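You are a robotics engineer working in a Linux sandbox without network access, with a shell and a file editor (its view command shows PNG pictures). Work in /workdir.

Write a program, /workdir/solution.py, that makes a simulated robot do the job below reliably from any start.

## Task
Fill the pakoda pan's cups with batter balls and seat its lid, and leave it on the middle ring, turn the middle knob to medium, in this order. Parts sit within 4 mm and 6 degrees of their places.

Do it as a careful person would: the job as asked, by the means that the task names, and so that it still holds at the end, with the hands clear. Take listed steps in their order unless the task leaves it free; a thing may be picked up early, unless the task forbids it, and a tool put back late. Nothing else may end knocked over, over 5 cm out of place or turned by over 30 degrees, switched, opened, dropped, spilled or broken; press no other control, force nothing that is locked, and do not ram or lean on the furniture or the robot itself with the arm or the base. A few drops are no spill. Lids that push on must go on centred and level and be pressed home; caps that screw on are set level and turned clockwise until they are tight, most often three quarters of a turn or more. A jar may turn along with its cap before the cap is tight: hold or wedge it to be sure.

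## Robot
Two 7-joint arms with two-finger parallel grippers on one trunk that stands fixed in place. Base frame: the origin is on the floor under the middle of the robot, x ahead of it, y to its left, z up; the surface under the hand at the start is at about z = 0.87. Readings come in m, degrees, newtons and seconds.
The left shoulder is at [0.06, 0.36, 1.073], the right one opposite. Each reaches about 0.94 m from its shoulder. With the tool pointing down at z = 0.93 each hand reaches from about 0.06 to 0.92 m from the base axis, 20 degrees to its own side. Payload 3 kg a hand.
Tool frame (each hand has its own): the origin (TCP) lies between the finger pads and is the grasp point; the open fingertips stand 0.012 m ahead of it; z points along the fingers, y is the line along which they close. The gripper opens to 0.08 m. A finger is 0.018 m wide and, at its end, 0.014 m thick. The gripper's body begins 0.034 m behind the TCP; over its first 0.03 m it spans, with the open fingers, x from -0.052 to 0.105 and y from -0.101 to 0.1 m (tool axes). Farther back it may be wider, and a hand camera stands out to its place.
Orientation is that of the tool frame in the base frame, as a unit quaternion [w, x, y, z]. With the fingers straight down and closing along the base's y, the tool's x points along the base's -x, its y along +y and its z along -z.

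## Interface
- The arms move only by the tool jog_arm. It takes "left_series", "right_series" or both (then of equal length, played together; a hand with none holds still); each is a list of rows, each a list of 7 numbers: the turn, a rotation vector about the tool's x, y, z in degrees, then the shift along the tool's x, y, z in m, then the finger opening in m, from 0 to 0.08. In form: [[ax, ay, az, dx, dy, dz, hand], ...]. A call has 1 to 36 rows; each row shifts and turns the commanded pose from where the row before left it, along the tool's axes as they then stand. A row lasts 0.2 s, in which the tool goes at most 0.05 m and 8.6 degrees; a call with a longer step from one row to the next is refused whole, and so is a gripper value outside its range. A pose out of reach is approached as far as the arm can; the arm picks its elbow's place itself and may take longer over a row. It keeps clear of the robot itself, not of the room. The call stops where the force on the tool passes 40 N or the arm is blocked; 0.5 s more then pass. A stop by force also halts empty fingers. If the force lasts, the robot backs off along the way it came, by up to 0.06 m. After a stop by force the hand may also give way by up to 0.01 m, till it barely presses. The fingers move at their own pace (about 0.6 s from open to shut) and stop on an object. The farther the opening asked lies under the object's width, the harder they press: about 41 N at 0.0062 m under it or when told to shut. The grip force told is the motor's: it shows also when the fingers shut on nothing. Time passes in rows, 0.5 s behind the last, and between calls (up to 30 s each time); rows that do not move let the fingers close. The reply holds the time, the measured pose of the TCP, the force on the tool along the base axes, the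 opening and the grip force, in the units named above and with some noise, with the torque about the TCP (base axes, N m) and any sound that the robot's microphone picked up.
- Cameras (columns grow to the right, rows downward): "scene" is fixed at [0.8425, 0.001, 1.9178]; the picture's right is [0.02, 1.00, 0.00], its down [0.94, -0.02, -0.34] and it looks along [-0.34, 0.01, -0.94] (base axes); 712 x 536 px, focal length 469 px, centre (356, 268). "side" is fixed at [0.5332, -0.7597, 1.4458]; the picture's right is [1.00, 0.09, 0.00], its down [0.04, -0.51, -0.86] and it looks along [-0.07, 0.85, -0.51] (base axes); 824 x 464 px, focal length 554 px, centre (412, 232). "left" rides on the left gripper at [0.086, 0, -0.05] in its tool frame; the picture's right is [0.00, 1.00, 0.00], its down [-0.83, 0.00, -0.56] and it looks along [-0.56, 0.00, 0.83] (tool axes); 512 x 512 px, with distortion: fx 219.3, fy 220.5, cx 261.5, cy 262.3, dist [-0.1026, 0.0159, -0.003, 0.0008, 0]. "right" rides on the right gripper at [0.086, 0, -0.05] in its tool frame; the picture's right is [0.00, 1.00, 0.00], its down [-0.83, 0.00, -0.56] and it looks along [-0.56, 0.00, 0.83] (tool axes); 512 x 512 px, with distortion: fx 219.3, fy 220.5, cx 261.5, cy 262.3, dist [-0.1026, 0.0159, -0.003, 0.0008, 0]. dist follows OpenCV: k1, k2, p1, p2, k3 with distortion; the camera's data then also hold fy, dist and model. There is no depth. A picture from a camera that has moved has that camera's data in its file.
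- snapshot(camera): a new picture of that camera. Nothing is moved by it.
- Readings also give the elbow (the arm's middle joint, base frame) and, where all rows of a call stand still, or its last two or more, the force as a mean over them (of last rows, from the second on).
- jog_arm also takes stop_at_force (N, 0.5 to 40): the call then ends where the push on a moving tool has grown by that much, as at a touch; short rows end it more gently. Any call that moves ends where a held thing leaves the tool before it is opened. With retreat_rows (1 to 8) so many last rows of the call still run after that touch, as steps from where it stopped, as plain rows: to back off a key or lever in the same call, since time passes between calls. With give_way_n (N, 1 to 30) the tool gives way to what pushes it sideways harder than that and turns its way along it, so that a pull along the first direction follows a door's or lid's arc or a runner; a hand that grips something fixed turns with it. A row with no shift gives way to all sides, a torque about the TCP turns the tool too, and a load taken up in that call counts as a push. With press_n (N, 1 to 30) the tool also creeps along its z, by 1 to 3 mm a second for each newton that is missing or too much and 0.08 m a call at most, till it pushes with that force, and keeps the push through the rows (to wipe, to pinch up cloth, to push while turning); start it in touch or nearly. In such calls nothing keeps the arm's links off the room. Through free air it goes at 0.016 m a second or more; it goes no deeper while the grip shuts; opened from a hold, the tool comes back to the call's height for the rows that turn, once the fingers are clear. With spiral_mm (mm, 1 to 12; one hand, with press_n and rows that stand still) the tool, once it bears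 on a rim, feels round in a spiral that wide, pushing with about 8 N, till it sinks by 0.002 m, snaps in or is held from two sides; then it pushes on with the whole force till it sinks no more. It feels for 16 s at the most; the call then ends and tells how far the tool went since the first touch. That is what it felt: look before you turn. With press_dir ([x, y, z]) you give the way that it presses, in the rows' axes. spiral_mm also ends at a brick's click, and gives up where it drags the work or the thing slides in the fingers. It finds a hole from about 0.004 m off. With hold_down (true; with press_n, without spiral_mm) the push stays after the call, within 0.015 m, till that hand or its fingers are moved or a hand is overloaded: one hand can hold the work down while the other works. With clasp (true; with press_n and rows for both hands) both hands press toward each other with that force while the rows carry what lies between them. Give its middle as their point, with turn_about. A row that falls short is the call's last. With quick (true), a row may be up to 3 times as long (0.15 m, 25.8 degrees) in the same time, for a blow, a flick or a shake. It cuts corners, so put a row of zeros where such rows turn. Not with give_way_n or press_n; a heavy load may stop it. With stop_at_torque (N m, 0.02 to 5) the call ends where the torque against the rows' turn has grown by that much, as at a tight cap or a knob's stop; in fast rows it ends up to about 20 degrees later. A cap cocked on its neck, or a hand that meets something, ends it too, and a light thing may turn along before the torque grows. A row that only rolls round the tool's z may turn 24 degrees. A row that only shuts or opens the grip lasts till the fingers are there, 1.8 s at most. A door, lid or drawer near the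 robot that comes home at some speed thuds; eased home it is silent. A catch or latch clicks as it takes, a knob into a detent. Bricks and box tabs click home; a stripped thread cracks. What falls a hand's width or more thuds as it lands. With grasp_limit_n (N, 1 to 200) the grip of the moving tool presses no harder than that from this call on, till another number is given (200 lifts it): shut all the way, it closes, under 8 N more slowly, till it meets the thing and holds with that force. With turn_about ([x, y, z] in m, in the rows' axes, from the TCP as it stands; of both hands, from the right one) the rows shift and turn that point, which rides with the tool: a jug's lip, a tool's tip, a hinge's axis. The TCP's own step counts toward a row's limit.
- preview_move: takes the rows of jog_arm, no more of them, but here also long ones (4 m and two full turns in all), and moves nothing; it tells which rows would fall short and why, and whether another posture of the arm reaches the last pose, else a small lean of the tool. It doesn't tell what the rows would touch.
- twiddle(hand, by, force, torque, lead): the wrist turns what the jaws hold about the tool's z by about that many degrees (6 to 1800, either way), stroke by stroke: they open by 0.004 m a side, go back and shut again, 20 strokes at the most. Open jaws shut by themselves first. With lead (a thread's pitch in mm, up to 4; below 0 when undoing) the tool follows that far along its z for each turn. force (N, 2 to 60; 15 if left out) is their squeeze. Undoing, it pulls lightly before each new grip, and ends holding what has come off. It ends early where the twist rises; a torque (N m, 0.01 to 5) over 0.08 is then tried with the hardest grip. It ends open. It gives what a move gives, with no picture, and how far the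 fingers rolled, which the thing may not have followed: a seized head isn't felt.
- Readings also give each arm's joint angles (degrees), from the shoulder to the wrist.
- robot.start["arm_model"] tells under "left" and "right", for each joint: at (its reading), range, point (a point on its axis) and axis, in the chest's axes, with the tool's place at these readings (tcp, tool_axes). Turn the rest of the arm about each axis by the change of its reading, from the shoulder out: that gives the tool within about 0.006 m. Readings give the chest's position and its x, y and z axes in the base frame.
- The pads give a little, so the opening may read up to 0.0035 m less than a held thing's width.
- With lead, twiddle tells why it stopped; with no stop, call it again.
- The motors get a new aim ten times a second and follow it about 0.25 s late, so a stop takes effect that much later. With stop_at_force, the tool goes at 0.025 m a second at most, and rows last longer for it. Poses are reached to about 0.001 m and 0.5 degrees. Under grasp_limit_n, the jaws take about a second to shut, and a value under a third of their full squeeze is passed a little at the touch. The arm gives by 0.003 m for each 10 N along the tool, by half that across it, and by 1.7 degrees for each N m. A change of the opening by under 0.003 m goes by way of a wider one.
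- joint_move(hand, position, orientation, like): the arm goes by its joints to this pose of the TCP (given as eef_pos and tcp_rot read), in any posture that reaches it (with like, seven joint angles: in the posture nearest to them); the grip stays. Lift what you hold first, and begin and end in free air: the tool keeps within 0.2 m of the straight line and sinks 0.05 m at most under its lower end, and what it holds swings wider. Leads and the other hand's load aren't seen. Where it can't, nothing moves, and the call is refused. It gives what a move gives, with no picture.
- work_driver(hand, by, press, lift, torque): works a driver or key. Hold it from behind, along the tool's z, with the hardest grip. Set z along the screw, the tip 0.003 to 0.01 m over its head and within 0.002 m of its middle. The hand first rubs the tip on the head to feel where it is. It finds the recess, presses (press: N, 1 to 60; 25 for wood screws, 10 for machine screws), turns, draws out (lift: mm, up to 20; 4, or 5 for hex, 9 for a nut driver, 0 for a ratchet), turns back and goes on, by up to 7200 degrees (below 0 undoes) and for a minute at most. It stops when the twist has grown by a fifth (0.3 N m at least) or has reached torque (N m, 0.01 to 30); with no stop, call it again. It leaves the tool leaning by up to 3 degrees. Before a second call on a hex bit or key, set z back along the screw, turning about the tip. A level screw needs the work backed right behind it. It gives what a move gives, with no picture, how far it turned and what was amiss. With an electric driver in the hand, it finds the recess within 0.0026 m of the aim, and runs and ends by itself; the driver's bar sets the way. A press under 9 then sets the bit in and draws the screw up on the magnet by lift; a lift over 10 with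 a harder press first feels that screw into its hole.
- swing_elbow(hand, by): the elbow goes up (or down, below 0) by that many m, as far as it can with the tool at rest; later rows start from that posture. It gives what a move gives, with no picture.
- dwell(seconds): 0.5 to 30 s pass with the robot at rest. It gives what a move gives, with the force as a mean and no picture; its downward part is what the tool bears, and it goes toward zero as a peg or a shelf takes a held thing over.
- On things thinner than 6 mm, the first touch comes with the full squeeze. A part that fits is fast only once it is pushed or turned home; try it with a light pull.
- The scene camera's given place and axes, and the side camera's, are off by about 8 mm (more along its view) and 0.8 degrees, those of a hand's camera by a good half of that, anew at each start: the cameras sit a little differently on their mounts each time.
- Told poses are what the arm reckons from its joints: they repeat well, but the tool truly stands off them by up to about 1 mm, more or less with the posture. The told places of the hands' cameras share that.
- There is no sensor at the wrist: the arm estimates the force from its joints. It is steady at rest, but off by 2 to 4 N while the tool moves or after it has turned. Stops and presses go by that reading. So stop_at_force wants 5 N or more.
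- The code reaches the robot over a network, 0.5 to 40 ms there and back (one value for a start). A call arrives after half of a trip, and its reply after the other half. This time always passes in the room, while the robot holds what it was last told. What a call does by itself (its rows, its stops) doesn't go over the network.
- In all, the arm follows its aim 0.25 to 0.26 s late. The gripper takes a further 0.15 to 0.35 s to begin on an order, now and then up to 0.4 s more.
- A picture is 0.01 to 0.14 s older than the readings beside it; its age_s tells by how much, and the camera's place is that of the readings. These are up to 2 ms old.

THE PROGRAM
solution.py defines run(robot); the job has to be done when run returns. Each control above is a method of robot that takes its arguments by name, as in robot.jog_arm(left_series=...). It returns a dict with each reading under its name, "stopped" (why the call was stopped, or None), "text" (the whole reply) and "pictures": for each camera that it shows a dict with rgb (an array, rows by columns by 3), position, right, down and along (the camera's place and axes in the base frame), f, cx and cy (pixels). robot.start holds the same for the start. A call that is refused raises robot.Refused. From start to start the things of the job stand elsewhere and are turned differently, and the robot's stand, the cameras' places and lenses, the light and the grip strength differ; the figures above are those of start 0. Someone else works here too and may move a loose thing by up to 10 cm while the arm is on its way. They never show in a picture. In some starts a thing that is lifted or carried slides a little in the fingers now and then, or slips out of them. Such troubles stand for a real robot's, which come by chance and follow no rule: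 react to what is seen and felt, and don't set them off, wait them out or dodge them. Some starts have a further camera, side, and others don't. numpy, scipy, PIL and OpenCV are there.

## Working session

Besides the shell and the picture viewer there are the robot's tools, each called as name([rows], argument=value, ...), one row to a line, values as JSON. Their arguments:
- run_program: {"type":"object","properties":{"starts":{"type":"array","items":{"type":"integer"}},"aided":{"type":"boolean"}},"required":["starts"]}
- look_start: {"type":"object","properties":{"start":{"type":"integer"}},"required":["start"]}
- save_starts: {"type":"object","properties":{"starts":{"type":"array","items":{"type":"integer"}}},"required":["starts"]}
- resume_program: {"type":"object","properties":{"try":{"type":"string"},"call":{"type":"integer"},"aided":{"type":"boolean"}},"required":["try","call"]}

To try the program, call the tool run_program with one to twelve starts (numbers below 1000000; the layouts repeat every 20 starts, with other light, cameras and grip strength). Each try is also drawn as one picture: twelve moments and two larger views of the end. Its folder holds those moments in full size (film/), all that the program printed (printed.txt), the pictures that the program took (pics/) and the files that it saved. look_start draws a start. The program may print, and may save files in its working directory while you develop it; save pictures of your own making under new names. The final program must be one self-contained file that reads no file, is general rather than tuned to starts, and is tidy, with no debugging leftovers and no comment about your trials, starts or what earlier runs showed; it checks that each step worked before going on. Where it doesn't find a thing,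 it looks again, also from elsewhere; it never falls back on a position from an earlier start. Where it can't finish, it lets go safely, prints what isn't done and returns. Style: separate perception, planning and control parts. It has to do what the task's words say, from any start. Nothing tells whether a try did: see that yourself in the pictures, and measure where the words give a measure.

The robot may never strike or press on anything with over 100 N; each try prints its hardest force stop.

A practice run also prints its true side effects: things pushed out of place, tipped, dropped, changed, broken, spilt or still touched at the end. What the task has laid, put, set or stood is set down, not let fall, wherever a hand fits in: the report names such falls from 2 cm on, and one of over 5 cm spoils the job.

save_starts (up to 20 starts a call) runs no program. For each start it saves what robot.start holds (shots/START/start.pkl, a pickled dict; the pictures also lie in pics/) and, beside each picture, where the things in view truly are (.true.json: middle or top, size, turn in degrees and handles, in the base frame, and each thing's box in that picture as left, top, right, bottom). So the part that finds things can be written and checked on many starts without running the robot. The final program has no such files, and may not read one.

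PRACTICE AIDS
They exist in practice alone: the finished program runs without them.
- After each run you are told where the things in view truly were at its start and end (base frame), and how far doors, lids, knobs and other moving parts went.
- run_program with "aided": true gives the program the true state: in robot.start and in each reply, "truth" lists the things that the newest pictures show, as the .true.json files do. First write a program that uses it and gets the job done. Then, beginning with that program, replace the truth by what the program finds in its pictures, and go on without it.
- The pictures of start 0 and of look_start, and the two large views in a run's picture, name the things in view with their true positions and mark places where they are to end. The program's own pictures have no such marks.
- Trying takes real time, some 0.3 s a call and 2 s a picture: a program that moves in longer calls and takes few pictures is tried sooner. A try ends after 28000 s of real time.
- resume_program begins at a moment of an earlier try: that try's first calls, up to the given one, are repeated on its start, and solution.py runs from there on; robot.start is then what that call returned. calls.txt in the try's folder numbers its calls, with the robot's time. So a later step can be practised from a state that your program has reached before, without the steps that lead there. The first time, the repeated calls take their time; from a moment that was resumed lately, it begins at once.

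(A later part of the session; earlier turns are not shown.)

run_program(starts=[7,10,17,4,5,8,9,11], aided=true)

```text
start 7: the program ran to its end; ended at 335 s after 174 calls; force stops 0; side effects: none; picture: runs/014_start7/film.png
truly, at the start (base frame, m): middle ring top [0.844, -0.046, 0.916], turned -90.0 degrees; pakoda pan middle [0.414, -0.003, 0.888], turned -89.0 degrees; batter ball middle [0.381, -0.188, 0.888], turned -89.0 degrees; batter ball middle [0.505, -0.166, 0.888], turned 157.0 degrees; batter ball middle [0.327, -0.426, 0.884], turned -171.0 degrees; batter ball middle [0.324, -0.194, 0.888], turned -14.0 degrees; batter ball middle [0.515, -0.274, 0.888], turned 43.0 degrees; batter ball middle [0.374, -0.347, 0.888], turned 135.0 degrees; batter ball middle [0.461, -0.432, 0.884], turned -113.0 degrees; glass lid middle [0.409, 0.252, 0.904], turned -89.0 degrees; middle knob middle [0.588, -0.256, 0.904], turned to 0.0 degrees (shut 0.0, open 160.0); front right knob middle [0.588, -0.412, 0.904], turned to 0.0 degrees (shut 0.0, open 160.0); back right knob middle [0.588, -0.334, 0.904], turned to 0.0 degrees (shut 0.0, open 160.0); pakoda middle [0.698, 0.148, 0.933], turned 43.0 degrees; frying pan middle [0.704, 0.124, 0.948], turned -114.0 degrees; pakoda middle [0.688, 0.194, 0.933], turned 82.0 degrees
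truly, at the end (base frame, m): middle ring top [0.844, -0.046, 0.916], turned -90.0 degrees; pakoda pan middle [0.844, -0.046, 0.93], turned -89.0 degrees; batter ball middle [0.843, -0.047, 0.935], turned -78.0 degrees; batter ball middle [0.892, -0.016, 0.935], turned -171.0 degrees; batter ball middle [0.894, -0.072, 0.935], turned 130.0 degrees; batter ball middle [0.845, 0.009, 0.935], turned 80.0 degrees; batter ball middle [0.795, -0.019, 0.935], turned 13.0 degrees; batter ball middle [0.799, -0.075, 0.935], turned 77.0 degrees; batter ball middle [0.845, -0.105, 0.935], turned -42.0 degrees; glass lid middle [0.844, -0.045, 0.967], turned -89.0 degrees; middle knob middle [0.588, -0.256, 0.904], turned to 130.0 degrees (shut 0.0, open 160.0); front right knob middle [0.588, -0.412, 0.904], turned to 0.0 degrees (shut 0.0, open 160.0); paper towel middle [0.415, -0.67, 0.87], its own corners [[0.308, -0.589, 0.871], [0.334, -0.777, 0.87], [0.522, -0.751, 0.87], [0.496, -0.563, 0.87]], 100% lying open; back right knob middle [0.588, -0.334, 0.904], turned to 0.0 degrees (shut 0.0, open 160.0); batter bowl middle [0.68, 0.655, 0.911], turned -90.0 degrees; large steel plate middle [0.69, -0.65, 0.882], turned -90.0 degrees
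truly, parts that move: middle knob turns from 0 (shut) to 160 (open) degrees: 0 at the start, 0 to 130 on the way, 130 at the end; front right knob turns from 0 (shut) to 160 (open) degrees: 0 at the start, 0 to 0 on the way, 0 at the end; back right knob turns from 0 (shut) to 160 (open) degrees: 0 at the start, 0 to 0 on the way, 0 at the end; front left knob turns from 0 (shut) to 160 (open) degrees: 160 at the start, 160 to 160 on the way, 160 at the end; back left knob turns from 0 (shut) to 160 (open) degrees: 0 at the start, 0 to 0 on the way, 0 at the end; top pan drawer slides from 0 (shut) to 475 (open) mm: 0 at the start, 0 to 0 on the way, 0 at the end
calls 174 pictures 50 t 334.8

start 10: the program ran to its end; ended at 318 s after 166 calls; force stops 0; side effects: none; picture: runs/014_start10/film.png
truly, at the start (base frame, m): middle ring top [0.844, 0.104, 0.916], turned -90.0 degrees; pakoda pan middle [0.404, 0.113, 0.888], turned -88.0 degrees; batter ball middle [0.374, -0.074, 0.888], turned -88.0 degrees; batter ball middle [0.48, -0.199, 0.888], turned 145.0 degrees; batter ball middle [0.343, -0.14, 0.888], turned 18.0 degrees; batter ball middle [0.475, -0.117, 0.888], turned -69.0 degrees; batter ball middle [0.356, -0.29, 0.884], turned -69.0 degrees; batter ball middle [0.487, -0.282, 0.884], turned -62.0 degrees; batter ball middle [0.504, -0.061, 0.888], turned -96.0 degrees; glass lid middle [0.394, 0.367, 0.904], turned -88.0 degrees; middle knob middle [0.588, -0.106, 0.904], turned to 0.0 degrees (shut 0.0, open 160.0); front right knob middle [0.588, -0.262, 0.904], turned to 0.0 degrees (shut 0.0, open 160.0); back right knob middle [0.588, -0.184, 0.904], turned to 0.0 degrees (shut 0.0, open 160.0); front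 left knob middle [0.588, 0.05, 0.904], turned to 160.0 degrees (shut 0.0, open 160.0); long steel tray middle [0.404, 0.113, 0.876], turned -88.0 degrees; pakoda middle [0.698, 0.298, 0.933], turned 43.0 degrees
truly, at the end (base frame, m): middle ring top [0.844, 0.104, 0.916], turned -90.0 degrees; pakoda pan middle [0.843, 0.105, 0.93], turned -95.0 degrees; batter ball middle [0.842, 0.105, 0.935], turned -83.0 degrees; batter ball middle [0.794, 0.081, 0.935], turned 126.0 degrees; batter ball middle [0.798, 0.135, 0.935], turned -37.0 degrees; batter ball middle [0.847, 0.159, 0.935], turned -4.0 degrees; batter ball middle [0.888, 0.073, 0.935], turned 176.0 degrees; batter ball middle [0.838, 0.048, 0.935], turned -62.0 degrees; batter ball middle [0.893, 0.128, 0.935], turned -69.0 degrees; glass lid middle [0.843, 0.106, 0.967], turned -94.0 degrees; middle knob middle [0.588, -0.106, 0.904], turned to 128.7 degrees (shut 0.0, open 160.0); paper towel middle [0.415, -0.52, 0.87], its own corners [[0.308, -0.439, 0.871], [0.334, -0.627, 0.87], [0.522, -0.601, 0.87], [0.496, -0.413, 0.87]], 100% lying open; front right knob middle [0.588, -0.262, 0.904], turned to 0.0 degrees (shut 0.0, open 160.0); large steel plate middle [0.69, -0.5, 0.882], turned -90.0 degrees; pakoda middle [0.712, 0.386, 0.932], turned -27.0 degrees; pakoda middle [0.688, 0.344, 0.933], turned 82.0 degrees
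truly, parts that move: middle knob turns from 0 (shut) to 160 (open) degrees: 0 at the start, 0 to 128.7 on the way, 128.7 at the end; front right knob turns from 0 (shut) to 160 (open) degrees: 0 at the start, 0 to 0 on the way, 0 at the end; back right knob turns from 0 (shut) to 160 (open) degrees: 0 at the start, 0 to 0 on the way, 0 at the end; front left knob turns from 0 (shut) to 160 (open) degrees: 160 at the start, 160 to 160 on the way, 160 at the end; back left knob turns from 0 (shut) to 160 (open) degrees: 0 at the start, 0 to 0 on the way, 0 at the end
calls 166 pictures 49 t 317.6

start 17: the program ran to its end; ended at 341 s after 174 calls; force stops 0; side effects: none; picture: runs/014_start17/film.png
truly, at the start (base frame, m): middle ring top [0.844, 0.104, 0.916], turned -90.0 degrees; pakoda pan middle [0.399, 0.12, 0.888], turned 84.0 degrees; batter ball middle [0.353, -0.069, 0.888], turned -90.0 degrees; batter ball middle [0.481, -0.047, 0.888], turned -176.0 degrees; batter ball middle [0.453, -0.225, 0.888], turned 76.0 degrees; batter ball middle [0.308, -0.189, 0.888], turned 157.0 degrees; batter ball middle [0.406, -0.052, 0.888], turned 137.0 degrees; batter ball middle [0.35, -0.289, 0.884], turned -144.0 degrees; batter ball middle [0.392, -0.214, 0.888], turned 73.0 degrees; glass lid middle [0.391, 0.371, 0.904], turned -90.0 degrees; middle knob middle [0.588, -0.106, 0.904], turned to 0.0 degrees (shut 0.0, open 160.0); front right knob middle [0.588, -0.262, 0.904], turned to 0.0 degrees (shut 0.0, open 160.0); back right knob middle [0.588, -0.184, 0.904], turned to 0.0 degrees (shut 0.0, open 160.0); front left knob middle [0.588, 0.05, 0.904], turned to 160.0 degrees (shut 0.0, open 160.0); long steel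 tray middle [0.39, 0.116, 0.876], turned -90.0 degrees; pakoda middle [0.698, 0.298, 0.933], turned 43.0 degrees
truly, at the end (base frame, m): middle ring top [0.844, 0.104, 0.916], turned -90.0 degrees; pakoda pan middle [0.844, 0.103, 0.93], turned 81.0 degrees; batter ball middle [0.852, 0.159, 0.935], turned -31.0 degrees; batter ball middle [0.896, 0.123, 0.935], turned -156.0 degrees; batter ball middle [0.835, 0.048, 0.935], turned 67.0 degrees; batter ball middle [0.8, 0.138, 0.935], turned 112.0 degrees; batter ball middle [0.843, 0.103, 0.935], turned 99.0 degrees; batter ball middle [0.889, 0.07, 0.935], turned 103.0 degrees; batter ball middle [0.792, 0.082, 0.935], turned -21.0 degrees; glass lid middle [0.844, 0.104, 0.967], turned -93.0 degrees; middle knob middle [0.588, -0.106, 0.904], turned to 129.7 degrees (shut 0.0, open 160.0); paper towel middle [0.415, -0.52, 0.87], its own corners [[0.308, -0.439, 0.871], [0.334, -0.627, 0.87], [0.522, -0.601, 0.87], [0.496, -0.413, 0.87]], 100% lying open; front right knob middle [0.588, -0.262, 0.904], turned to 0.0 degrees (shut 0.0, open 160.0); large steel plate middle [0.69, -0.5, 0.882], turned -90.0 degrees; pakoda middle [0.712, 0.386, 0.932], turned -27.0 degrees; pakoda middle [0.688, 0.344, 0.933], turned 82.0 degrees
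truly, parts that move: middle knob turns from 0 (shut) to 160 (open) degrees: 0 at the start, 0 to 129.7 on the way, 129.7 at the end; front right knob turns from 0 (shut) to 160 (open) degrees: 0 at the start, 0 to 0 on the way, 0 at the end; back right knob turns from 0 (shut) to 160 (open) degrees: 0 at the start, 0 to 0 on the way, 0 at the end; front left knob turns from 0 (shut) to 160 (open) degrees: 160 at the start, 160 to 160 on the way, 160 at the end; back left knob turns from 0 (shut) to 160 (open) degrees: 0 at the start, 0 to 0 on the way, 0 at the end
calls 174 pictures 50 t 340.6

start 4: the program ran to its end; ended at 347 s after 178 calls; force stops 0; side effects: none; picture: runs/014_start4/film.png
truly, at the start (base frame, m): middle ring top [0.894, 0.054, 0.916], turned -90.0 degrees; pakoda pan middle [0.451, 0.056, 0.888], turned -90.0 degrees; batter ball middle [0.414, -0.129, 0.888], turned -90.0 degrees; batter ball middle [0.486, -0.13, 0.888], turned -37.0 degrees; batter ball middle [0.381, -0.326, 0.884], turned -6.0 degrees; batter ball middle [0.363, -0.137, 0.888], turned 2.0 degrees; batter ball middle [0.381, -0.192, 0.888], turned -97.0 degrees; batter ball middle [0.465, -0.327, 0.884], turned -8.0 degrees; batter ball middle [0.553, -0.336, 0.884], turned 128.0 degrees; glass lid middle [0.453, 0.311, 0.904], turned -90.0 degrees; middle knob middle [0.638, -0.156, 0.904], turned to 0.0 degrees (shut 0.0, open 160.0); pakoda middle [0.748, 0.248, 0.933], turned 43.0 degrees; pakoda middle [0.738, 0.294, 0.933], turned 82.0 degrees; frying pan middle [0.754, 0.224, 0.948], turned -114.0 degrees; pakoda middle [0.784, 0.276, 0.932], turned 129.0 degrees; pakoda middle [0.762, 0.336, 0.932], turned -27.0 degrees
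truly, at the end (base frame, m): middle ring top [0.894, 0.054, 0.916], turned -90.0 degrees; pakoda pan middle [0.894, 0.053, 0.93], turned -110.0 degrees; batter ball middle [0.948, 0.063, 0.935], turned -100.0 degrees; batter ball middle [0.894, 0.051, 0.935], turned -22.0 degrees; batter ball middle [0.874, -0.001, 0.935], turned -27.0 degrees; batter ball middle [0.913, 0.107, 0.935], turned 82.0 degrees; batter ball middle [0.856, 0.096, 0.935], turned -168.0 degrees; batter ball middle [0.838, 0.043, 0.935], turned -87.0 degrees; batter ball middle [0.93, 0.009, 0.935], turned -11.0 degrees; glass lid middle [0.892, 0.053, 0.967], turned -110.0 degrees; middle knob middle [0.638, -0.156, 0.904], turned to 130.2 degrees (shut 0.0, open 160.0); paper towel middle [0.465, -0.57, 0.87], its own corners [[0.358, -0.489, 0.871], [0.384, -0.677, 0.87], [0.572, -0.651, 0.87], [0.546, -0.463, 0.87]], 100% lying open; front right knob middle [0.638, -0.312, 0.904], turned to 0.0 degrees (shut 0.0, open 160.0)
truly, parts that move: middle knob turns from 0 (shut) to 160 (open) degrees: 0 at the start, 0 to 130.2 on the way, 130.2 at the end; front right knob turns from 0 (shut) to 160 (open) degrees: 0 at the start, 0 to 0 on the way, 0 at the end; front left knob turns from 0 (shut) to 160 (open) degrees: 160 at the start, 160 to 160 on the way, 160 at the end; back left knob turns from 0 (shut) to 160 (open) degrees: 0 at the start, 0 to 0 on the way, 0 at the end; back right knob turns from 0 (shut) to 160 (open) degrees: 0 at the start, 0 to 0 on the way, 0 at the end
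calls 178 pictures 52 t 347.1

start 5: the program ran to its end; ended at 347 s after 180 calls; force stops 0; side effects: none; picture: runs/014_start5/film.png
truly, at the start (base frame, m): middle ring top [0.844, 0.004, 0.916], turned -90.0 degrees; pakoda pan middle [0.406, 0.013, 0.888], turned -91.0 degrees; batter ball middle [0.365, -0.171, 0.888], turned -91.0 degrees; batter ball middle [0.489, -0.16, 0.888], turned 168.0 degrees; batter ball middle [0.47, -0.388, 0.884], turned 164.0 degrees; batter ball middle [0.4, -0.237, 0.888], turned 68.0 degrees; batter ball middle [0.317, -0.391, 0.884], turned -3.0 degrees; batter ball middle [0.489, -0.316, 0.888], turned -144.0 degrees; batter ball middle [0.411, -0.378, 0.884], turned 116.0 degrees; glass lid middle [0.412, 0.268, 0.904], turned -91.0 degrees; middle knob middle [0.588, -0.206, 0.904], turned to 0.0 degrees (shut 0.0, open 160.0); pakoda middle [0.698, 0.198, 0.933], turned 43.0 degrees; frying pan middle [0.704, 0.174, 0.948], turned -114.0 degrees; pakoda middle [0.688, 0.244, 0.933], turned 82.0 degrees; pakoda middle [0.734, 0.226, 0.932], turned 129.0 degrees; front left knob middle [0.588, -0.05, 0.904], turned to 160.0 degrees (shut 0.0, open 160.0)
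truly, at the end (base frame, m): middle ring top [0.844, 0.004, 0.916], turned -90.0 degrees; pakoda pan middle [0.843, 0.005, 0.93], turned -89.0 degrees; batter ball middle [0.841, 0.005, 0.935], turned -85.0 degrees; batter ball middle [0.889, 0.034, 0.935], turned -161.0 degrees; batter ball middle [0.841, -0.05, 0.935], turned -119.0 degrees; batter ball middle [0.843, 0.064, 0.935], turned 139.0 degrees; batter ball middle [0.889, -0.023, 0.935], turned -118.0 degrees; batter ball middle [0.793, 0.034, 0.935], turned 165.0 degrees; batter ball middle [0.793, -0.023, 0.935], turned 38.0 degrees; glass lid middle [0.844, 0.005, 0.967], turned -89.0 degrees; middle knob middle [0.588, -0.206, 0.904], turned to 128.7 degrees (shut 0.0, open 160.0); paper towel middle [0.415, -0.62, 0.87], its own corners [[0.308, -0.539, 0.871], [0.334, -0.727, 0.87], [0.522, -0.701, 0.87], [0.496, -0.513, 0.87]], 100% lying open; front right knob middle [0.588, -0.362, 0.904], turned to 0.0 degrees (shut 0.0, open 160.0); back right knob middle [0.588, -0.284, 0.904], turned to 0.0 degrees (shut 0.0, open 160.0); large steel plate middle [0.69, -0.6, 0.882], turned -90.0 degrees; batter bowl middle [0.68, 0.705, 0.911], turned -90.0 degrees
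truly, parts that move: middle knob turns from 0 (shut) to 160 (open) degrees: 0 at the start, 0 to 128.9 on the way, 128.7 at the end; front left knob turns from 0 (shut) to 160 (open) degrees: 160 at the start, 160 to 160 on the way, 160 at the end; front right knob turns from 0 (shut) to 160 (open) degrees: 0 at the start, 0 to 0 on the way, 0 at the end; back left knob turns from 0 (shut) to 160 (open) degrees: 0 at the start, 0 to 0 on the way, 0 at the end; back right knob turns from 0 (shut) to 160 (open) degrees: 0 at the start, 0 to 0 on the way, 0 at the end
calls 180 pictures 53 t 347.4

start 8: the program ran to its end; ended at 320 s after 172 calls; force stops 0; side effects: none; picture: runs/014_start8/film.png
truly, at the start (base frame, m): middle ring top [0.794, 0.154, 0.916], turned -90.0 degrees; pakoda pan middle [0.359, 0.198, 0.888], turned -89.0 degrees; batter ball middle [0.326, 0.013, 0.888], turned -89.0 degrees; batter ball middle [0.277, 0.038, 0.888], turned -3.0 degrees; batter ball middle [0.408, -0.105, 0.888], turned -132.0 degrees; batter ball middle [0.414, -0.238, 0.884], turned 73.0 degrees; batter ball middle [0.394, 0.001, 0.888], turned -121.0 degrees; batter ball middle [0.274, -0.138, 0.888], turned -91.0 degrees; batter ball middle [0.345, -0.135, 0.888], turned 10.0 degrees; glass lid middle [0.355, 0.453, 0.904], turned -89.0 degrees; middle knob middle [0.538, -0.056, 0.904], turned to 0.0 degrees (shut 0.0, open 160.0); back right knob middle [0.538, -0.134, 0.904], turned to 0.0 degrees (shut 0.0, open 160.0); front right knob middle [0.538, -0.212, 0.904], turned to 0.0 degrees (shut 0.0, open 160.0); back left knob middle [0.538, 0.022, 0.904], turned to 0.0 degrees (shut 0.0, open 160.0); pakoda middle [0.648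, 0.348, 0.933], turned 43.0 degrees; pakoda middle [0.638, 0.394, 0.933], turned 82.0 degrees
truly, at the end (base frame, m): middle ring top [0.794, 0.154, 0.916], turned -90.0 degrees; pakoda pan middle [0.794, 0.154, 0.93], turned -95.0 degrees; batter ball middle [0.844, 0.177, 0.935], turned -85.0 degrees; batter ball middle [0.795, 0.152, 0.935], turned -5.0 degrees; batter ball middle [0.748, 0.187, 0.935], turned 173.0 degrees; batter ball middle [0.841, 0.121, 0.935], turned 19.0 degrees; batter ball middle [0.798, 0.207, 0.935], turned -56.0 degrees; batter ball middle [0.789, 0.096, 0.935], turned -41.0 degrees; batter ball middle [0.743, 0.131, 0.935], turned -55.0 degrees; glass lid middle [0.794, 0.154, 0.967], turned -95.0 degrees; middle knob middle [0.538, -0.056, 0.904], turned to 129.3 degrees (shut 0.0, open 160.0); paper towel middle [0.365, -0.47, 0.87], its own corners [[0.258, -0.389, 0.871], [0.284, -0.577, 0.87], [0.472, -0.551, 0.87], [0.446, -0.363, 0.87]], 100% lying open; large steel plate middle [0.64, -0.45, 0.882], turned -90.0 degrees; pakoda middle [0.662, 0.436, 0.932], turned -27.0 degrees; pakoda middle [0.638, 0.394, 0.933], turned 82.0 degrees; front right knob middle [0.538, -0.212, 0.904], turned to 0.0 degrees (shut 0.0, open 160.0)
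truly, parts that move: middle knob turns from 0 (shut) to 160 (open) degrees: 0 at the start, 0 to 129.3 on the way, 129.3 at the end; back right knob turns from 0 (shut) to 160 (open) degrees: 0 at the start, 0 to 0 on the way, 0 at the end; front right knob turns from 0 (shut) to 160 (open) degrees: 0 at the start, 0 to 0 on the way, 0 at the end; back left knob turns from 0 (shut) to 160 (open) degrees: 0 at the start, 0 to 0 on the way, 0 at the end; front left knob turns from 0 (shut) to 160 (open) degrees: 160 at the start, 160 to 160 on the way, 160 at the end
calls 172 pictures 52 t 320.4

start 9: the program ran to its end; ended at 320 s after 166 calls; force stops 0; side effects: none; picture: runs/014_start9/film.png
truly, at the start (base frame, m): middle ring top [0.794, 0.004, 0.916], turned -90.0 degrees; pakoda pan middle [0.356, 0.014, 0.888], turned -89.0 degrees; batter ball middle [0.325, -0.172, 0.888], turned -89.0 degrees; batter ball middle [0.444, -0.169, 0.888], turned 138.0 degrees; batter ball middle [0.292, -0.238, 0.888], turned 17.0 degrees; batter ball middle [0.354, -0.281, 0.888], turned -170.0 degrees; batter ball middle [0.289, -0.388, 0.884], turned -105.0 degrees; batter ball middle [0.402, -0.366, 0.884], turned -10.0 degrees; batter ball middle [0.455, -0.299, 0.888], turned -23.0 degrees; glass lid middle [0.351, 0.269, 0.904], turned -89.0 degrees; middle knob middle [0.538, -0.206, 0.904], turned to 0.0 degrees (shut 0.0, open 160.0); front right knob middle [0.538, -0.362, 0.904], turned to 0.0 degrees (shut 0.0, open 160.0); back right knob middle [0.538, -0.284, 0.904], turned to 0.0 degrees (shut 0.0, open 160.0); small burner cap middle [0.683, -0.258, 0.906], turned -90.0 degrees; back left knob middle [0.538, -0.128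, 0.904], turned to 0.0 degrees (shut 0.0, open 160.0); small burner crown middle [0.683, -0.258, 0.895], turned -90.0 degrees
truly, at the end (base frame, m): middle ring top [0.794, 0.004, 0.916], turned -90.0 degrees; pakoda pan middle [0.794, 0.003, 0.93], turned -90.0 degrees; batter ball middle [0.793, 0.002, 0.935], turned -80.0 degrees; batter ball middle [0.842, 0.032, 0.935], turned 162.0 degrees; batter ball middle [0.796, 0.061, 0.935], turned 90.0 degrees; batter ball middle [0.747, 0.031, 0.935], turned 137.0 degrees; batter ball middle [0.841, -0.026, 0.935], turned 95.0 degrees; batter ball middle [0.794, -0.054, 0.935], turned -12.0 degrees; batter ball middle [0.747, -0.026, 0.935], turned 7.0 degrees; glass lid middle [0.795, 0.004, 0.967], turned -90.0 degrees; middle knob middle [0.538, -0.206, 0.904], turned to 128.6 degrees (shut 0.0, open 160.0); front right knob middle [0.538, -0.362, 0.904], turned to 0.0 degrees (shut 0.0, open 160.0); paper towel middle [0.365, -0.62, 0.87], its own corners [[0.258, -0.539, 0.871], [0.284, -0.727, 0.87], [0.472, -0.701, 0.87], [0.446, -0.513, 0.87]], 100% lying open; back right knob middle [0.538, -0.284, 0.904], turned to 0.0 degrees (shut 0.0, open 160.0); large steel plate middle [0.64, -0.6, 0.882], turned -90.0 degrees; batter bowl middle [0.63, 0.705, 0.911], turned -90.0 degrees
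truly, parts that move: middle knob turns from 0 (shut) to 160 (open) degrees: 0 at the start, 0 to 128.6 on the way, 128.6 at the end; front right knob turns from 0 (shut) to 160 (open) degrees: 0 at the start, 0 to 0 on the way, 0 at the end; back right knob turns from 0 (shut) to 160 (open) degrees: 0 at the start, 0 to 0 on the way, 0 at the end; back left knob turns from 0 (shut) to 160 (open) degrees: 0 at the start, 0 to 0 on the way, 0 at the end; front left knob turns from 0 (shut) to 160 (open) degrees: 160 at the start, 160 to 160 on the way, 160 at the end
calls 166 pictures 49 t 320.2

start 11: the program ran to its end; ended at 316 s after 166 calls; force stops 0; side effects: none; picture: runs/014_start11/film.png
truly, at the start (base frame, m): middle ring top [0.794, 0.054, 0.916], turned -90.0 degrees; pakoda pan middle [0.343, 0.08, 0.888], turned -91.0 degrees; batter ball middle [0.305, -0.105, 0.888], turned -91.0 degrees; batter ball middle [0.411, -0.116, 0.888], turned 85.0 degrees; batter ball middle [0.255, -0.185, 0.888], turned 4.0 degrees; batter ball middle [0.258, -0.33, 0.884], turned -14.0 degrees; batter ball middle [0.457, -0.339, 0.884], turned -7.0 degrees; batter ball middle [0.371, -0.209, 0.888], turned -36.0 degrees; batter ball middle [0.327, -0.327, 0.884], turned -167.0 degrees; glass lid middle [0.347, 0.335, 0.904], turned -91.0 degrees; middle knob middle [0.538, -0.156, 0.904], turned to 0.0 degrees (shut 0.0, open 160.0); front right knob middle [0.538, -0.312, 0.904], turned to 0.0 degrees (shut 0.0, open 160.0); back right knob middle [0.538, -0.234, 0.904], turned to 0.0 degrees (shut 0.0, open 160.0); small burner cap middle [0.683, -0.208, 0.906], turned -90.0 degrees; small burner crown middle [0.683, -0.208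, 0.895], turned -90.0 degrees; front left knob middle [0.538, 0.0, 0.904], turned to 160.0 degrees (shut 0.0, open 160.0)
truly, at the end (base frame, m): middle ring top [0.794, 0.054, 0.916], turned -90.0 degrees; pakoda pan middle [0.794, 0.055, 0.93], turned -90.0 degrees; batter ball middle [0.793, 0.055, 0.935], turned -82.0 degrees; batter ball middle [0.844, 0.084, 0.935], turned 93.0 degrees; batter ball middle [0.795, 0.112, 0.935], turned 88.0 degrees; batter ball middle [0.791, 0.004, 0.939], turned 46.0 degrees; batter ball middle [0.841, 0.027, 0.935], turned -86.0 degrees; batter ball middle [0.744, 0.083, 0.935], turned -85.0 degrees; batter ball middle [0.746, 0.03, 0.935], turned 161.0 degrees; glass lid middle [0.793, 0.054, 0.967], turned -90.0 degrees; middle knob middle [0.538, -0.156, 0.904], turned to 129.8 degrees (shut 0.0, open 160.0); paper towel middle [0.365, -0.57, 0.87], its own corners [[0.258, -0.489, 0.871], [0.284, -0.677, 0.87], [0.472, -0.651, 0.87], [0.446, -0.463, 0.87]], 100% lying open; front right knob middle [0.538, -0.312, 0.904], turned to 0.0 degrees (shut 0.0, open 160.0); large steel plate middle [0.64, -0.55, 0.882], turned -90.0 degrees; pakoda middle [0.662, 0.336, 0.932], turned -27.0 degrees; pakoda middle [0.638, 0.294, 0.933], turned 82.0 degrees
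truly, parts that move: middle knob turns from 0 (shut) to 160 (open) degrees: 0 at the start, 0 to 129.8 on the way, 129.8 at the end; front right knob turns from 0 (shut) to 160 (open) degrees: 0 at the start, 0 to 0 on the way, 0 at the end; back right knob turns from 0 (shut) to 160 (open) degrees: 0 at the start, 0 to 0 on the way, 0 at the end; front left knob turns from 0 (shut) to 160 (open) degrees: 160 at the start, 160 to 160 on the way, 160 at the end; back left knob turns from 0 (shut) to 160 (open) degrees: 0 at the start, 0 to 0 on the way, 0 at the end
calls 166 pictures 49 t 316.3
```

```bash
cd /workdir && cat build.sh && wc -l src/* && cat src/0_geometry.py src/1_shapes.py src/2_perception.py
```

```text
#!/bin/bash
# ./build.sh -> with recorder ; ./build.sh final -> clean
cd /workdir
if [ "$1" = final ]; then cat src/[0-9]_*.py > solution.py; else cat src/[0-9]_*.py dev/record.py $1 > solution.py; fi
python3 -m py_compile solution.py && wc -l solution.py
   81 src/0_geometry.py
   61 src/1_shapes.py
  204 src/2_perception.py
  147 src/3_finders.py
  171 src/4_planning.py
   91 src/5_control.py
  199 src/6_scene.py
  280 src/7_job.py
 1234 total
"""Fill the pakoda pan, seat its lid, set it on the middle ring, turn the middle knob to medium.

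The parts of this file, in order: geometry, the known shapes of the things, perception (what the
hand cameras show), planning (where the hands go), control (how they get there) and the job.
Lengths are in m, angles in degrees, places in the base frame.
"""
from collections import namedtuple
from itertools import product

import cv2
import numpy as np
from scipy import fft, ndimage
from scipy.optimize import differential_evolution, least_squares
from scipy.spatial.transform import Rotation

# ======================================================================================= geometry

UP = np.array([0.0, 0.0, 1.0])
FINGERS_DOWN = np.diag([-1.0, 1.0, -1.0])


def turn(axis, angle):
    return Rotation.from_euler(axis, angle, degrees=True).as_matrix()


def heading(angle):
    return turn("z", angle)[:, 0]


def bearing(vector):
    return np.degrees(np.arctan2(vector[1], vector[0]))


def wrap(angle, period=360.0, about=0.0):
    return (angle - about + period / 2) % period - period / 2 + about


def apart(a, b):
    """Distance as seen from above."""
    return np.linalg.norm((np.asarray(a) - b)[..., :2], axis=-1)


def at_height(point, z):
    return np.array([point[0], point[1], z])


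class Place(namedtuple("Place", "foot yaw tilt", defaults=[(0.0, 0.0)])):
    """Where a thing stands: the middle of its underside, its turn, and its tilt about x and y."""

    @property
    def axes(self):
        return Rotation.from_rotvec([*self.tilt, 0.0], degrees=True).as_matrix() @ turn("z", self.yaw)

    def to_base(self, points):
        return np.asarray(points) @ self.axes.T + self.foot

    def raised(self, height):
        return self._replace(foot=self.foot + height * UP)

    def to_own(self, points):
        return (np.asarray(points) - self.foot) @ self.axes


class Pose(namedtuple("Pose", "point axes")):
    """A hand's grasp point and its tool axes."""

    @staticmethod
    def down(point, yaw=0.0, lean=0.0):
        """Fingers down, the camera facing along yaw; lean tips the fingers away from the camera."""
        return Pose(np.asarray(point, float), turn("z", yaw) @ turn("y", -lean) @ FINGERS_DOWN)

    def to_base(self, points):
        return np.asarray(points) @ self.axes.T + self.point

    def shifted(self, shift):
        return Pose(self.point + shift, self.axes)

    def at_height(self, z):
        return Pose(at_height(self.point, z), self.axes)


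# ========================================================================================= shapes
# An outline is an array of edge points [x, y, z, normal x, normal y] about a thing's foot.
# The lid's normals point to the brighter side: onto its steel band, and off its dark knob.


def circle(radius, height, centre=(0.0, 0.0)):
    count = int(np.clip(2 * np.pi * radius / 0.005, 24, 100))
    angles = np.linspace(0, 2 * np.pi, count, endpoint=False)
    normals = np.c_[np.cos(angles), np.sin(angles)]
    return np.c_[radius * normals + centre[:2], np.full(count, height), normals]


def rectangle(half, height, centre=(0.0, 0.0), corner=0.004, spacing=0.003):
    sides = []
    for axis, sign in product((0, 1), (-1, 1)):
        normal, along = sign * np.eye(2)[axis], np.eye(2)[1 - axis]
        end = half[1 - axis] - corner
        sides += [[*(centre + half[axis] * normal + step * along), height, *normal]
                  for step in np.linspace(-end, end, int(2 * end / spacing) + 2)]
    return np.array(sides)


COUNTER_Z = 0.87
TRAY_HALF = np.array([0.1125, 0.365])
TRAY_FLOOR, TRAY_RIM = 0.004, 0.012
TRAY = rectangle(TRAY_HALF, TRAY_RIM, corner=0.02, spacing=0.008)

BALL_RADIUS, BALL_HALF_HEIGHT, BALL_WIDTH = 0.017, 0.014, 0.031

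PAN_RADIUS, PAN_HEIGHT, PAN_PLATE = 0.0937, 0.028, 0.021
PAN_COLOUR = np.array([0.85, 1.0, 1.22])
HANDLE_WIDTH, HANDLE_END, HANDLE_HEIGHT = 0.052, 0.128, 0.020
CUPS = np.array([np.zeros(3)] + [0.056 * heading(30 + 60 * k) for k in range(6)])
CUP_SEATS = CUPS + 0.019 * UP
HANDLES = np.vstack([rectangle((HANDLE_WIDTH / 2, 0.016), 0.025, (0.0, side * (HANDLE_END - 0.016)))
                     for side in (-1, 1)])
HANDLES = HANDLES[HANDLES[:, 1] * HANDLES[:, 4] >= 0]
PAN_BODY = np.vstack([circle(PAN_RADIUS, PAN_HEIGHT), HANDLES])
PAN = np.vstack([PAN_BODY] + [circle(0.0242, PAN_PLATE, cup) for cup in CUPS])
EMPTY_PAN = np.vstack([PAN] + [circle(0.0145, 0.0067, cup) for cup in CUPS])

LID_RADIUS, LID_KNOB_RADIUS, LID_HEIGHT = 0.0886, 0.016, 0.060
LID_BAND = np.vstack([circle(LID_RADIUS, 0.010) * [1, 1, 1, -1, -1], circle(0.083, 0.0105)])
LID_KNOB = circle(LID_KNOB_RADIUS, LID_HEIGHT - 0.003)
LID = np.vstack([LID_BAND] + 3 * [LID_KNOB])
COVERED_PAN = np.vstack([PAN, HANDLES, LID_BAND + [0, 0, PAN_PLATE, 0, 0]])

PANEL_HEIGHT, RING_HEIGHT = 0.021, 0.046
KNOB_PITCH, KNOB_RADIUS, KNOB_HEIGHT = 0.078, 0.0165, 0.026
KNOB = circle(KNOB_RADIUS, 0.012)
KNOB_ROW = np.vstack([KNOB + [0, k * KNOB_PITCH, 0, 0, 0] for k in range(-2, 3)])
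BURNER = np.vstack([circle(0.0603, -0.009), circle(0.0287, -0.009)])
SUPPORT_FRAME = rectangle((0.2105, 0.1155), -0.021, corner=0.01, spacing=0.008)

FRYING_PAN_RADIUS, FRYING_PAN_HEIGHT = 0.1025, 0.045
FRYING_PAN = circle(FRYING_PAN_RADIUS, FRYING_PAN_HEIGHT)
FRYING_HANDLE = rectangle((0.055, 0.011), 0.057, (0.2125, 0.0))
FRYING_HANDLE_AXIS = np.array([[0.1025, 0.0, 0.042], [0.26, 0.0, 0.056]])
FRYING_HANDLE_RADIUS = 0.013


# ===================================================================================== perception


def edge_field(image):
    """Each pixel's edge as a complex number: twice the angle of its normal, strength 0 to 1."""
    slope = (cv2.Sobel(image, cv2.CV_32F, 1, 0) + 1j * cv2.Sobel(image, cv2.CV_32F, 0, 1)) / 8
    return (slope ** 2).mean(axis=2) / ((np.abs(slope) ** 2).mean(axis=2) + 4.0)


Camera = namedtuple("Camera", "mount gains", defaults=[np.zeros(6), np.ones(3)])
Camera.__doc__ = "A hand camera's error on its mount (a shift and a turn) and the gains that undo its colour cast."


class View:
    """A hand camera's picture, and where it was taken from."""

    def __init__(self, picture, hand_pose, opening, camera):
        self.rgb = cv2.GaussianBlur(np.asarray(picture["rgb"], np.float32), (0, 0), 0.7)
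        self.balanced = np.minimum(self.rgb * camera.gains, 255 * camera.gains.min())
        self.edges = edge_field(self.rgb)
        self.focal = np.array([picture["f"], picture.get("fy", picture["f"])])
        self.centre = np.array([picture["cx"], picture["cy"]])
        self.distortion = np.array(picture.get("dist", np.zeros(5)), float)
        axes = np.array([picture["right"], picture["down"], picture["along"]]).T
        self.told = Pose(np.array(picture["position"]), Rotation.from_matrix(axes).as_matrix())
        self.remount(camera.mount)
        self.clear = self._clear_of_gripper(hand_pose, opening)

    def remount(self, mount):
        self.eye = self.told.to_base(mount[:3])
        self.axes = self.told.axes @ Rotation.from_rotvec(mount[3:]).as_matrix()

    def _clear_of_gripper(self, hand_pose, opening):
        def pixels(points):
            return np.round(self.project(hand_pose.to_base(points))).astype(np.int32)

        rows, columns = self.rgb.shape[:2]
        mask = np.zeros((rows, columns), np.uint8)
        mask[3:-3, 3:-3] = 1
        finger = [(-0.002, 0.015), (0.017, 0.015), (0.0, -0.034), (0.032, -0.034)]
        for side in (-1, 1):
            corners = [[x, side * (opening / 2 + y), z] for x in (-0.013, 0.013) for y, z in finger]
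            cv2.fillConvexPoly(mask, cv2.convexHull(pixels(corners)), 0)
        body = pixels([[0.029, y, -0.034] for y in np.linspace(-0.07, 0.07, 15)])
        cv2.fillPoly(mask, [np.vstack([body, [[2 * columns, rows], [-columns, rows]]]).astype(np.int32)], 0)
        return mask > 0

    def project(self, points):
        seen = (np.asarray(points) - self.eye) @ self.axes
        depth = np.maximum(seen[..., 2], 1e-3)
        x, y = seen[..., 0] / depth, seen[..., 1] / depth
        k1, k2, p1, p2, k3 = self.distortion
        r2 = np.minimum(x * x + y * y, 4.0)
        gain = 1 + r2 * (k1 + r2 * (k2 + r2 * k3))
        bent = np.stack([x * gain + 2 * p1 * x * y + p2 * (r2 + 2 * x * x),
                         y * gain + p1 * (r2 + 2 * y * y) + 2 * p2 * x * y], axis=-1)
        return (bent * self.focal + self.centre).clip(-1e4, 1e4)

    def rays(self, pixels):
        """Unit directions from the eye."""
        lens = np.array([[self.focal[0], 0, self.centre[0]], [0, self.focal[1], self.centre[1]], [0, 0, 1]])
        flat = cv2.undistortPointsIter(np.asarray(pixels, float).reshape(-1, 1, 2), lens, self.distortion,
                                       None, None, (cv2.TERM_CRITERIA_COUNT, 30, 0)).reshape(-1, 2)
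        rays = np.c_[flat, np.ones(len(flat))] @ self.axes.T
        return rays / np.linalg.norm(rays, axis=1, keepdims=True)

    def nearest(self, image, pixels):
        column, row = np.moveaxis(np.round(pixels).astype(int), -1, 0)
        return image[row.clip(0, image.shape[0] - 1), column.clip(0, image.shape[1] - 1)]

    def shows(self, pixels):
        return self.nearest(self.clear, pixels)

    def colours(self, pixels):
        """The colours at a two-dimensional array of pixels."""
        return cv2.remap(self.rgb, pixels.astype(np.float32), None, cv2.INTER_CUBIC)

    def trace(self, outline, place):
        """An outline's pixels, and its normals there."""
        tangents = np.c_[-outline[:, 4], outline[:, 3], np.zeros(len(outline))]
        pixels = self.project(place.to_base(outline[:, :3]))
        along = self.project(place.to_base(outline[:, :3] + 1e-4 * tangents)) - pixels
        along /= np.linalg.norm(along, axis=1, keepdims=True) + 1e-12
        return pixels, np.c_[along[:, 1], -along[:, 0]]


def agreement(views, outline, place):
    """How well the pictures' edges follow an outline: near 0 by chance, 1 at best."""
    total = shown = 0
    for view in views:
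        pixels, normals = view.trace(outline, place)
        seen = view.shows(pixels)
        total += (view.nearest(view.edges, pixels) * (normals @ [1, -1j]) ** 2).real[seen].sum()
        shown += seen.sum()
    return total / max(shown, 0.6 * len(outline))


def scan(views, outline, around, reach, yaws=(0.0,), cell=0.002):
    """The place within reach (in x and y) of a point where an outline suits the pictures best."""
    inner = np.ceil(np.broadcast_to(reach, 2) / cell).astype(int)
    margin = int(np.linalg.norm(outline[:, :2], axis=1).max() / cell) + 3
    xs, ys = [np.arange(size) - size // 2 for size in map(fft.next_fast_len, 2 * (inner + margin))]
    grid = np.dstack([*np.meshgrid(xs, ys), np.zeros((len(ys), len(xs)))])
    levels = []
    for height in np.unique(outline[:, 2]):
        field = np.zeros(grid.shape[:2], np.complex64)
        for view in views:
            pixels = view.project(around + cell * grid + height * UP)
            seen = cv2.erode(view.shows(pixels).astype(np.uint8), np.ones((3, 3)))
            field += edge_field(view.colours(pixels)) * seen
        levels.append((outline[outline[:, 2] == height], fft.fft2(field)))
    allowed = (np.abs(grid[..., :2]) <= inner).all(axis=2)
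    best_score, best = -np.inf, None
    for yaw in yaws:
        spin, spectrum = np.exp(1j * np.radians(yaw)), 0
        for points, field in levels:
            spots = (points[:, :2] @ [1, 1j]) * spin / cell
            stencil = np.zeros_like(field)
            np.add.at(stencil, (np.round(spots.imag).astype(int), np.round(spots.real).astype(int)),
                      ((points[:, 3:] @ [1, 1j]) * spin) ** 2)
            spectrum = spectrum + field * fft.fft2(stencil).conj()
        scores = np.where(allowed, cv2.GaussianBlur(fft.ifft2(spectrum).real, (0, 0), 0.6), -np.inf)
        index = np.unravel_index(scores.argmax(), scores.shape)
        if scores[index] > best_score:
            best_score, best = scores[index], Place(around + cell * grid[index], yaw)
    return best


def match_edges(view, outline, place, reach):
    """Outline points that have an edge within reach pixels, with that edge's pixel and normal."""
    pixels, normals = view.trace(outline, place)
    steps = np.arange(-reach - 1, reach + 1.1, 0.5)
    lines = pixels[:, None] + normals[:, None] * steps[:, None]
    sideways = (normals @ [[0, 1], [-1, 0]])[:, None]
    profile = sum(view.colours(lines + offset * sideways) for offset in (-1.5, 0, 1.5)) / 3
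    slope = np.linalg.norm(profile[:, 2:] - profile[:, :-2], axis=2)
    before, here, after, steps = slope[:, :-2], slope[:, 1:-1], slope[:, 2:], steps[2:-2]
    peaks = (here >= before) & (here > after) & (here > 2.5)
    merit = peaks * np.sqrt(here) * np.exp(-(steps / reach) ** 2)
    best = np.arange(len(pixels)), merit.argmax(axis=1)
    found = (merit[best] > 0) & view.shows(lines[:, 0]) & view.shows(lines[:, -1])
    offset = steps[best[1]] + 0.25 * (before - after)[best] / np.minimum((before - 2 * here + after)[best], -1e-6)
    return outline[found, :3], (pixels + normals * offset[:, None])[found], normals[found]


def edge_errors(views, matches, place):
    return np.concatenate([((view.project(place.to_base(points)) - pixels) * normals).sum(axis=1)
                           for view, (points, pixels, normals) in zip(views, matches)])


def nudged(place, change, free):
    """A place changed by mm and degrees in its free coordinates: x, y, z, the turn t, the tilts a, b."""
    step = np.zeros(6)
    step[["xyztab".index(name) for name in free]] = change
    return Place(place.foot + step[:3] / 1000, place.yaw + step[3], place.tilt + step[4:])


def refine(views, outline, place, free="xy", reaches=(4, 3, 2, 2)):
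    """Fit a roughly known place to the pictures' edges."""
    for reach in reaches:
        matches = [match_edges(view, outline, place, reach) for view in views]
        if sum(len(match[0]) for match in matches) < 10:
            break
        fit = least_squares(lambda change: edge_errors(views, matches, nudged(place, change, free)),
                            np.zeros(len(free)), loss="cauchy", f_scale=reach / 5)
        place = nudged(place, fit.x, free)
    return place


def refine_by_contrast(views, outline, place, shift, tilt):
    """The place, within shift mm and tilt degrees, where the pictures brighten most along the normals."""
    points, across = outline[::2, :3], 0.002 * np.pad(outline[::2, 3:], ((0, 0), (0, 1)))
    probes = np.vstack([points + across, points - across]) @ place.axes.T

    def darkening(changes):
        tilts = Rotation.from_rotvec(np.pad(changes[3:].T, ((0, 0), (0, 1))), degrees=True)
        spots = place.foot + changes[:3].T[:, None] / 1000 + probes @ tilts.inv().as_matrix()
        lights = [np.split(view.colours(view.project(spots)).mean(axis=2), 2, axis=1) for view in views]
        return sum(np.tanh(2 * (behind - ahead) / (behind + ahead + 20)).mean(axis=1) for ahead, behind in lights)

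    fit = differential_evolution(darkening, 3 * [(-shift, shift)] + 2 * [(-tilt, tilt)], popsize=40, maxiter=80,
                                 tol=0.002, seed=0, polish=False, vectorized=True, updating="deferred")
    return nudged(place, fit.x, "xyzab")


def calibrate(views, outline, places):
    """A camera's mount error and a thing's true place, from where each of its views shows the thing."""
    units = np.r_[[1e-3] * 3, [np.radians(0.1)] * 3]
    mount, place = np.zeros(6), places[0]

    def errors(values):
        for view in views:
            view.remount(values[:6] * units)
        return np.r_[edge_errors(views, matches, nudged(place, values[6:], "xyzt")), 0.05 * values[:6]]

    for scale in (5.0, 0.6, 0.4, 0.4):
        matches = [match_edges(view, outline, seen, 2) for view, seen in zip(views, places)]
        values = least_squares(errors, np.r_[mount, np.zeros(4)], loss="cauchy", f_scale=scale).x
        errors(values)
        mount, place = values[:6], nudged(place, values[6:], "xyzt")
        places = [place] * len(views)
    return mount * units, place
```

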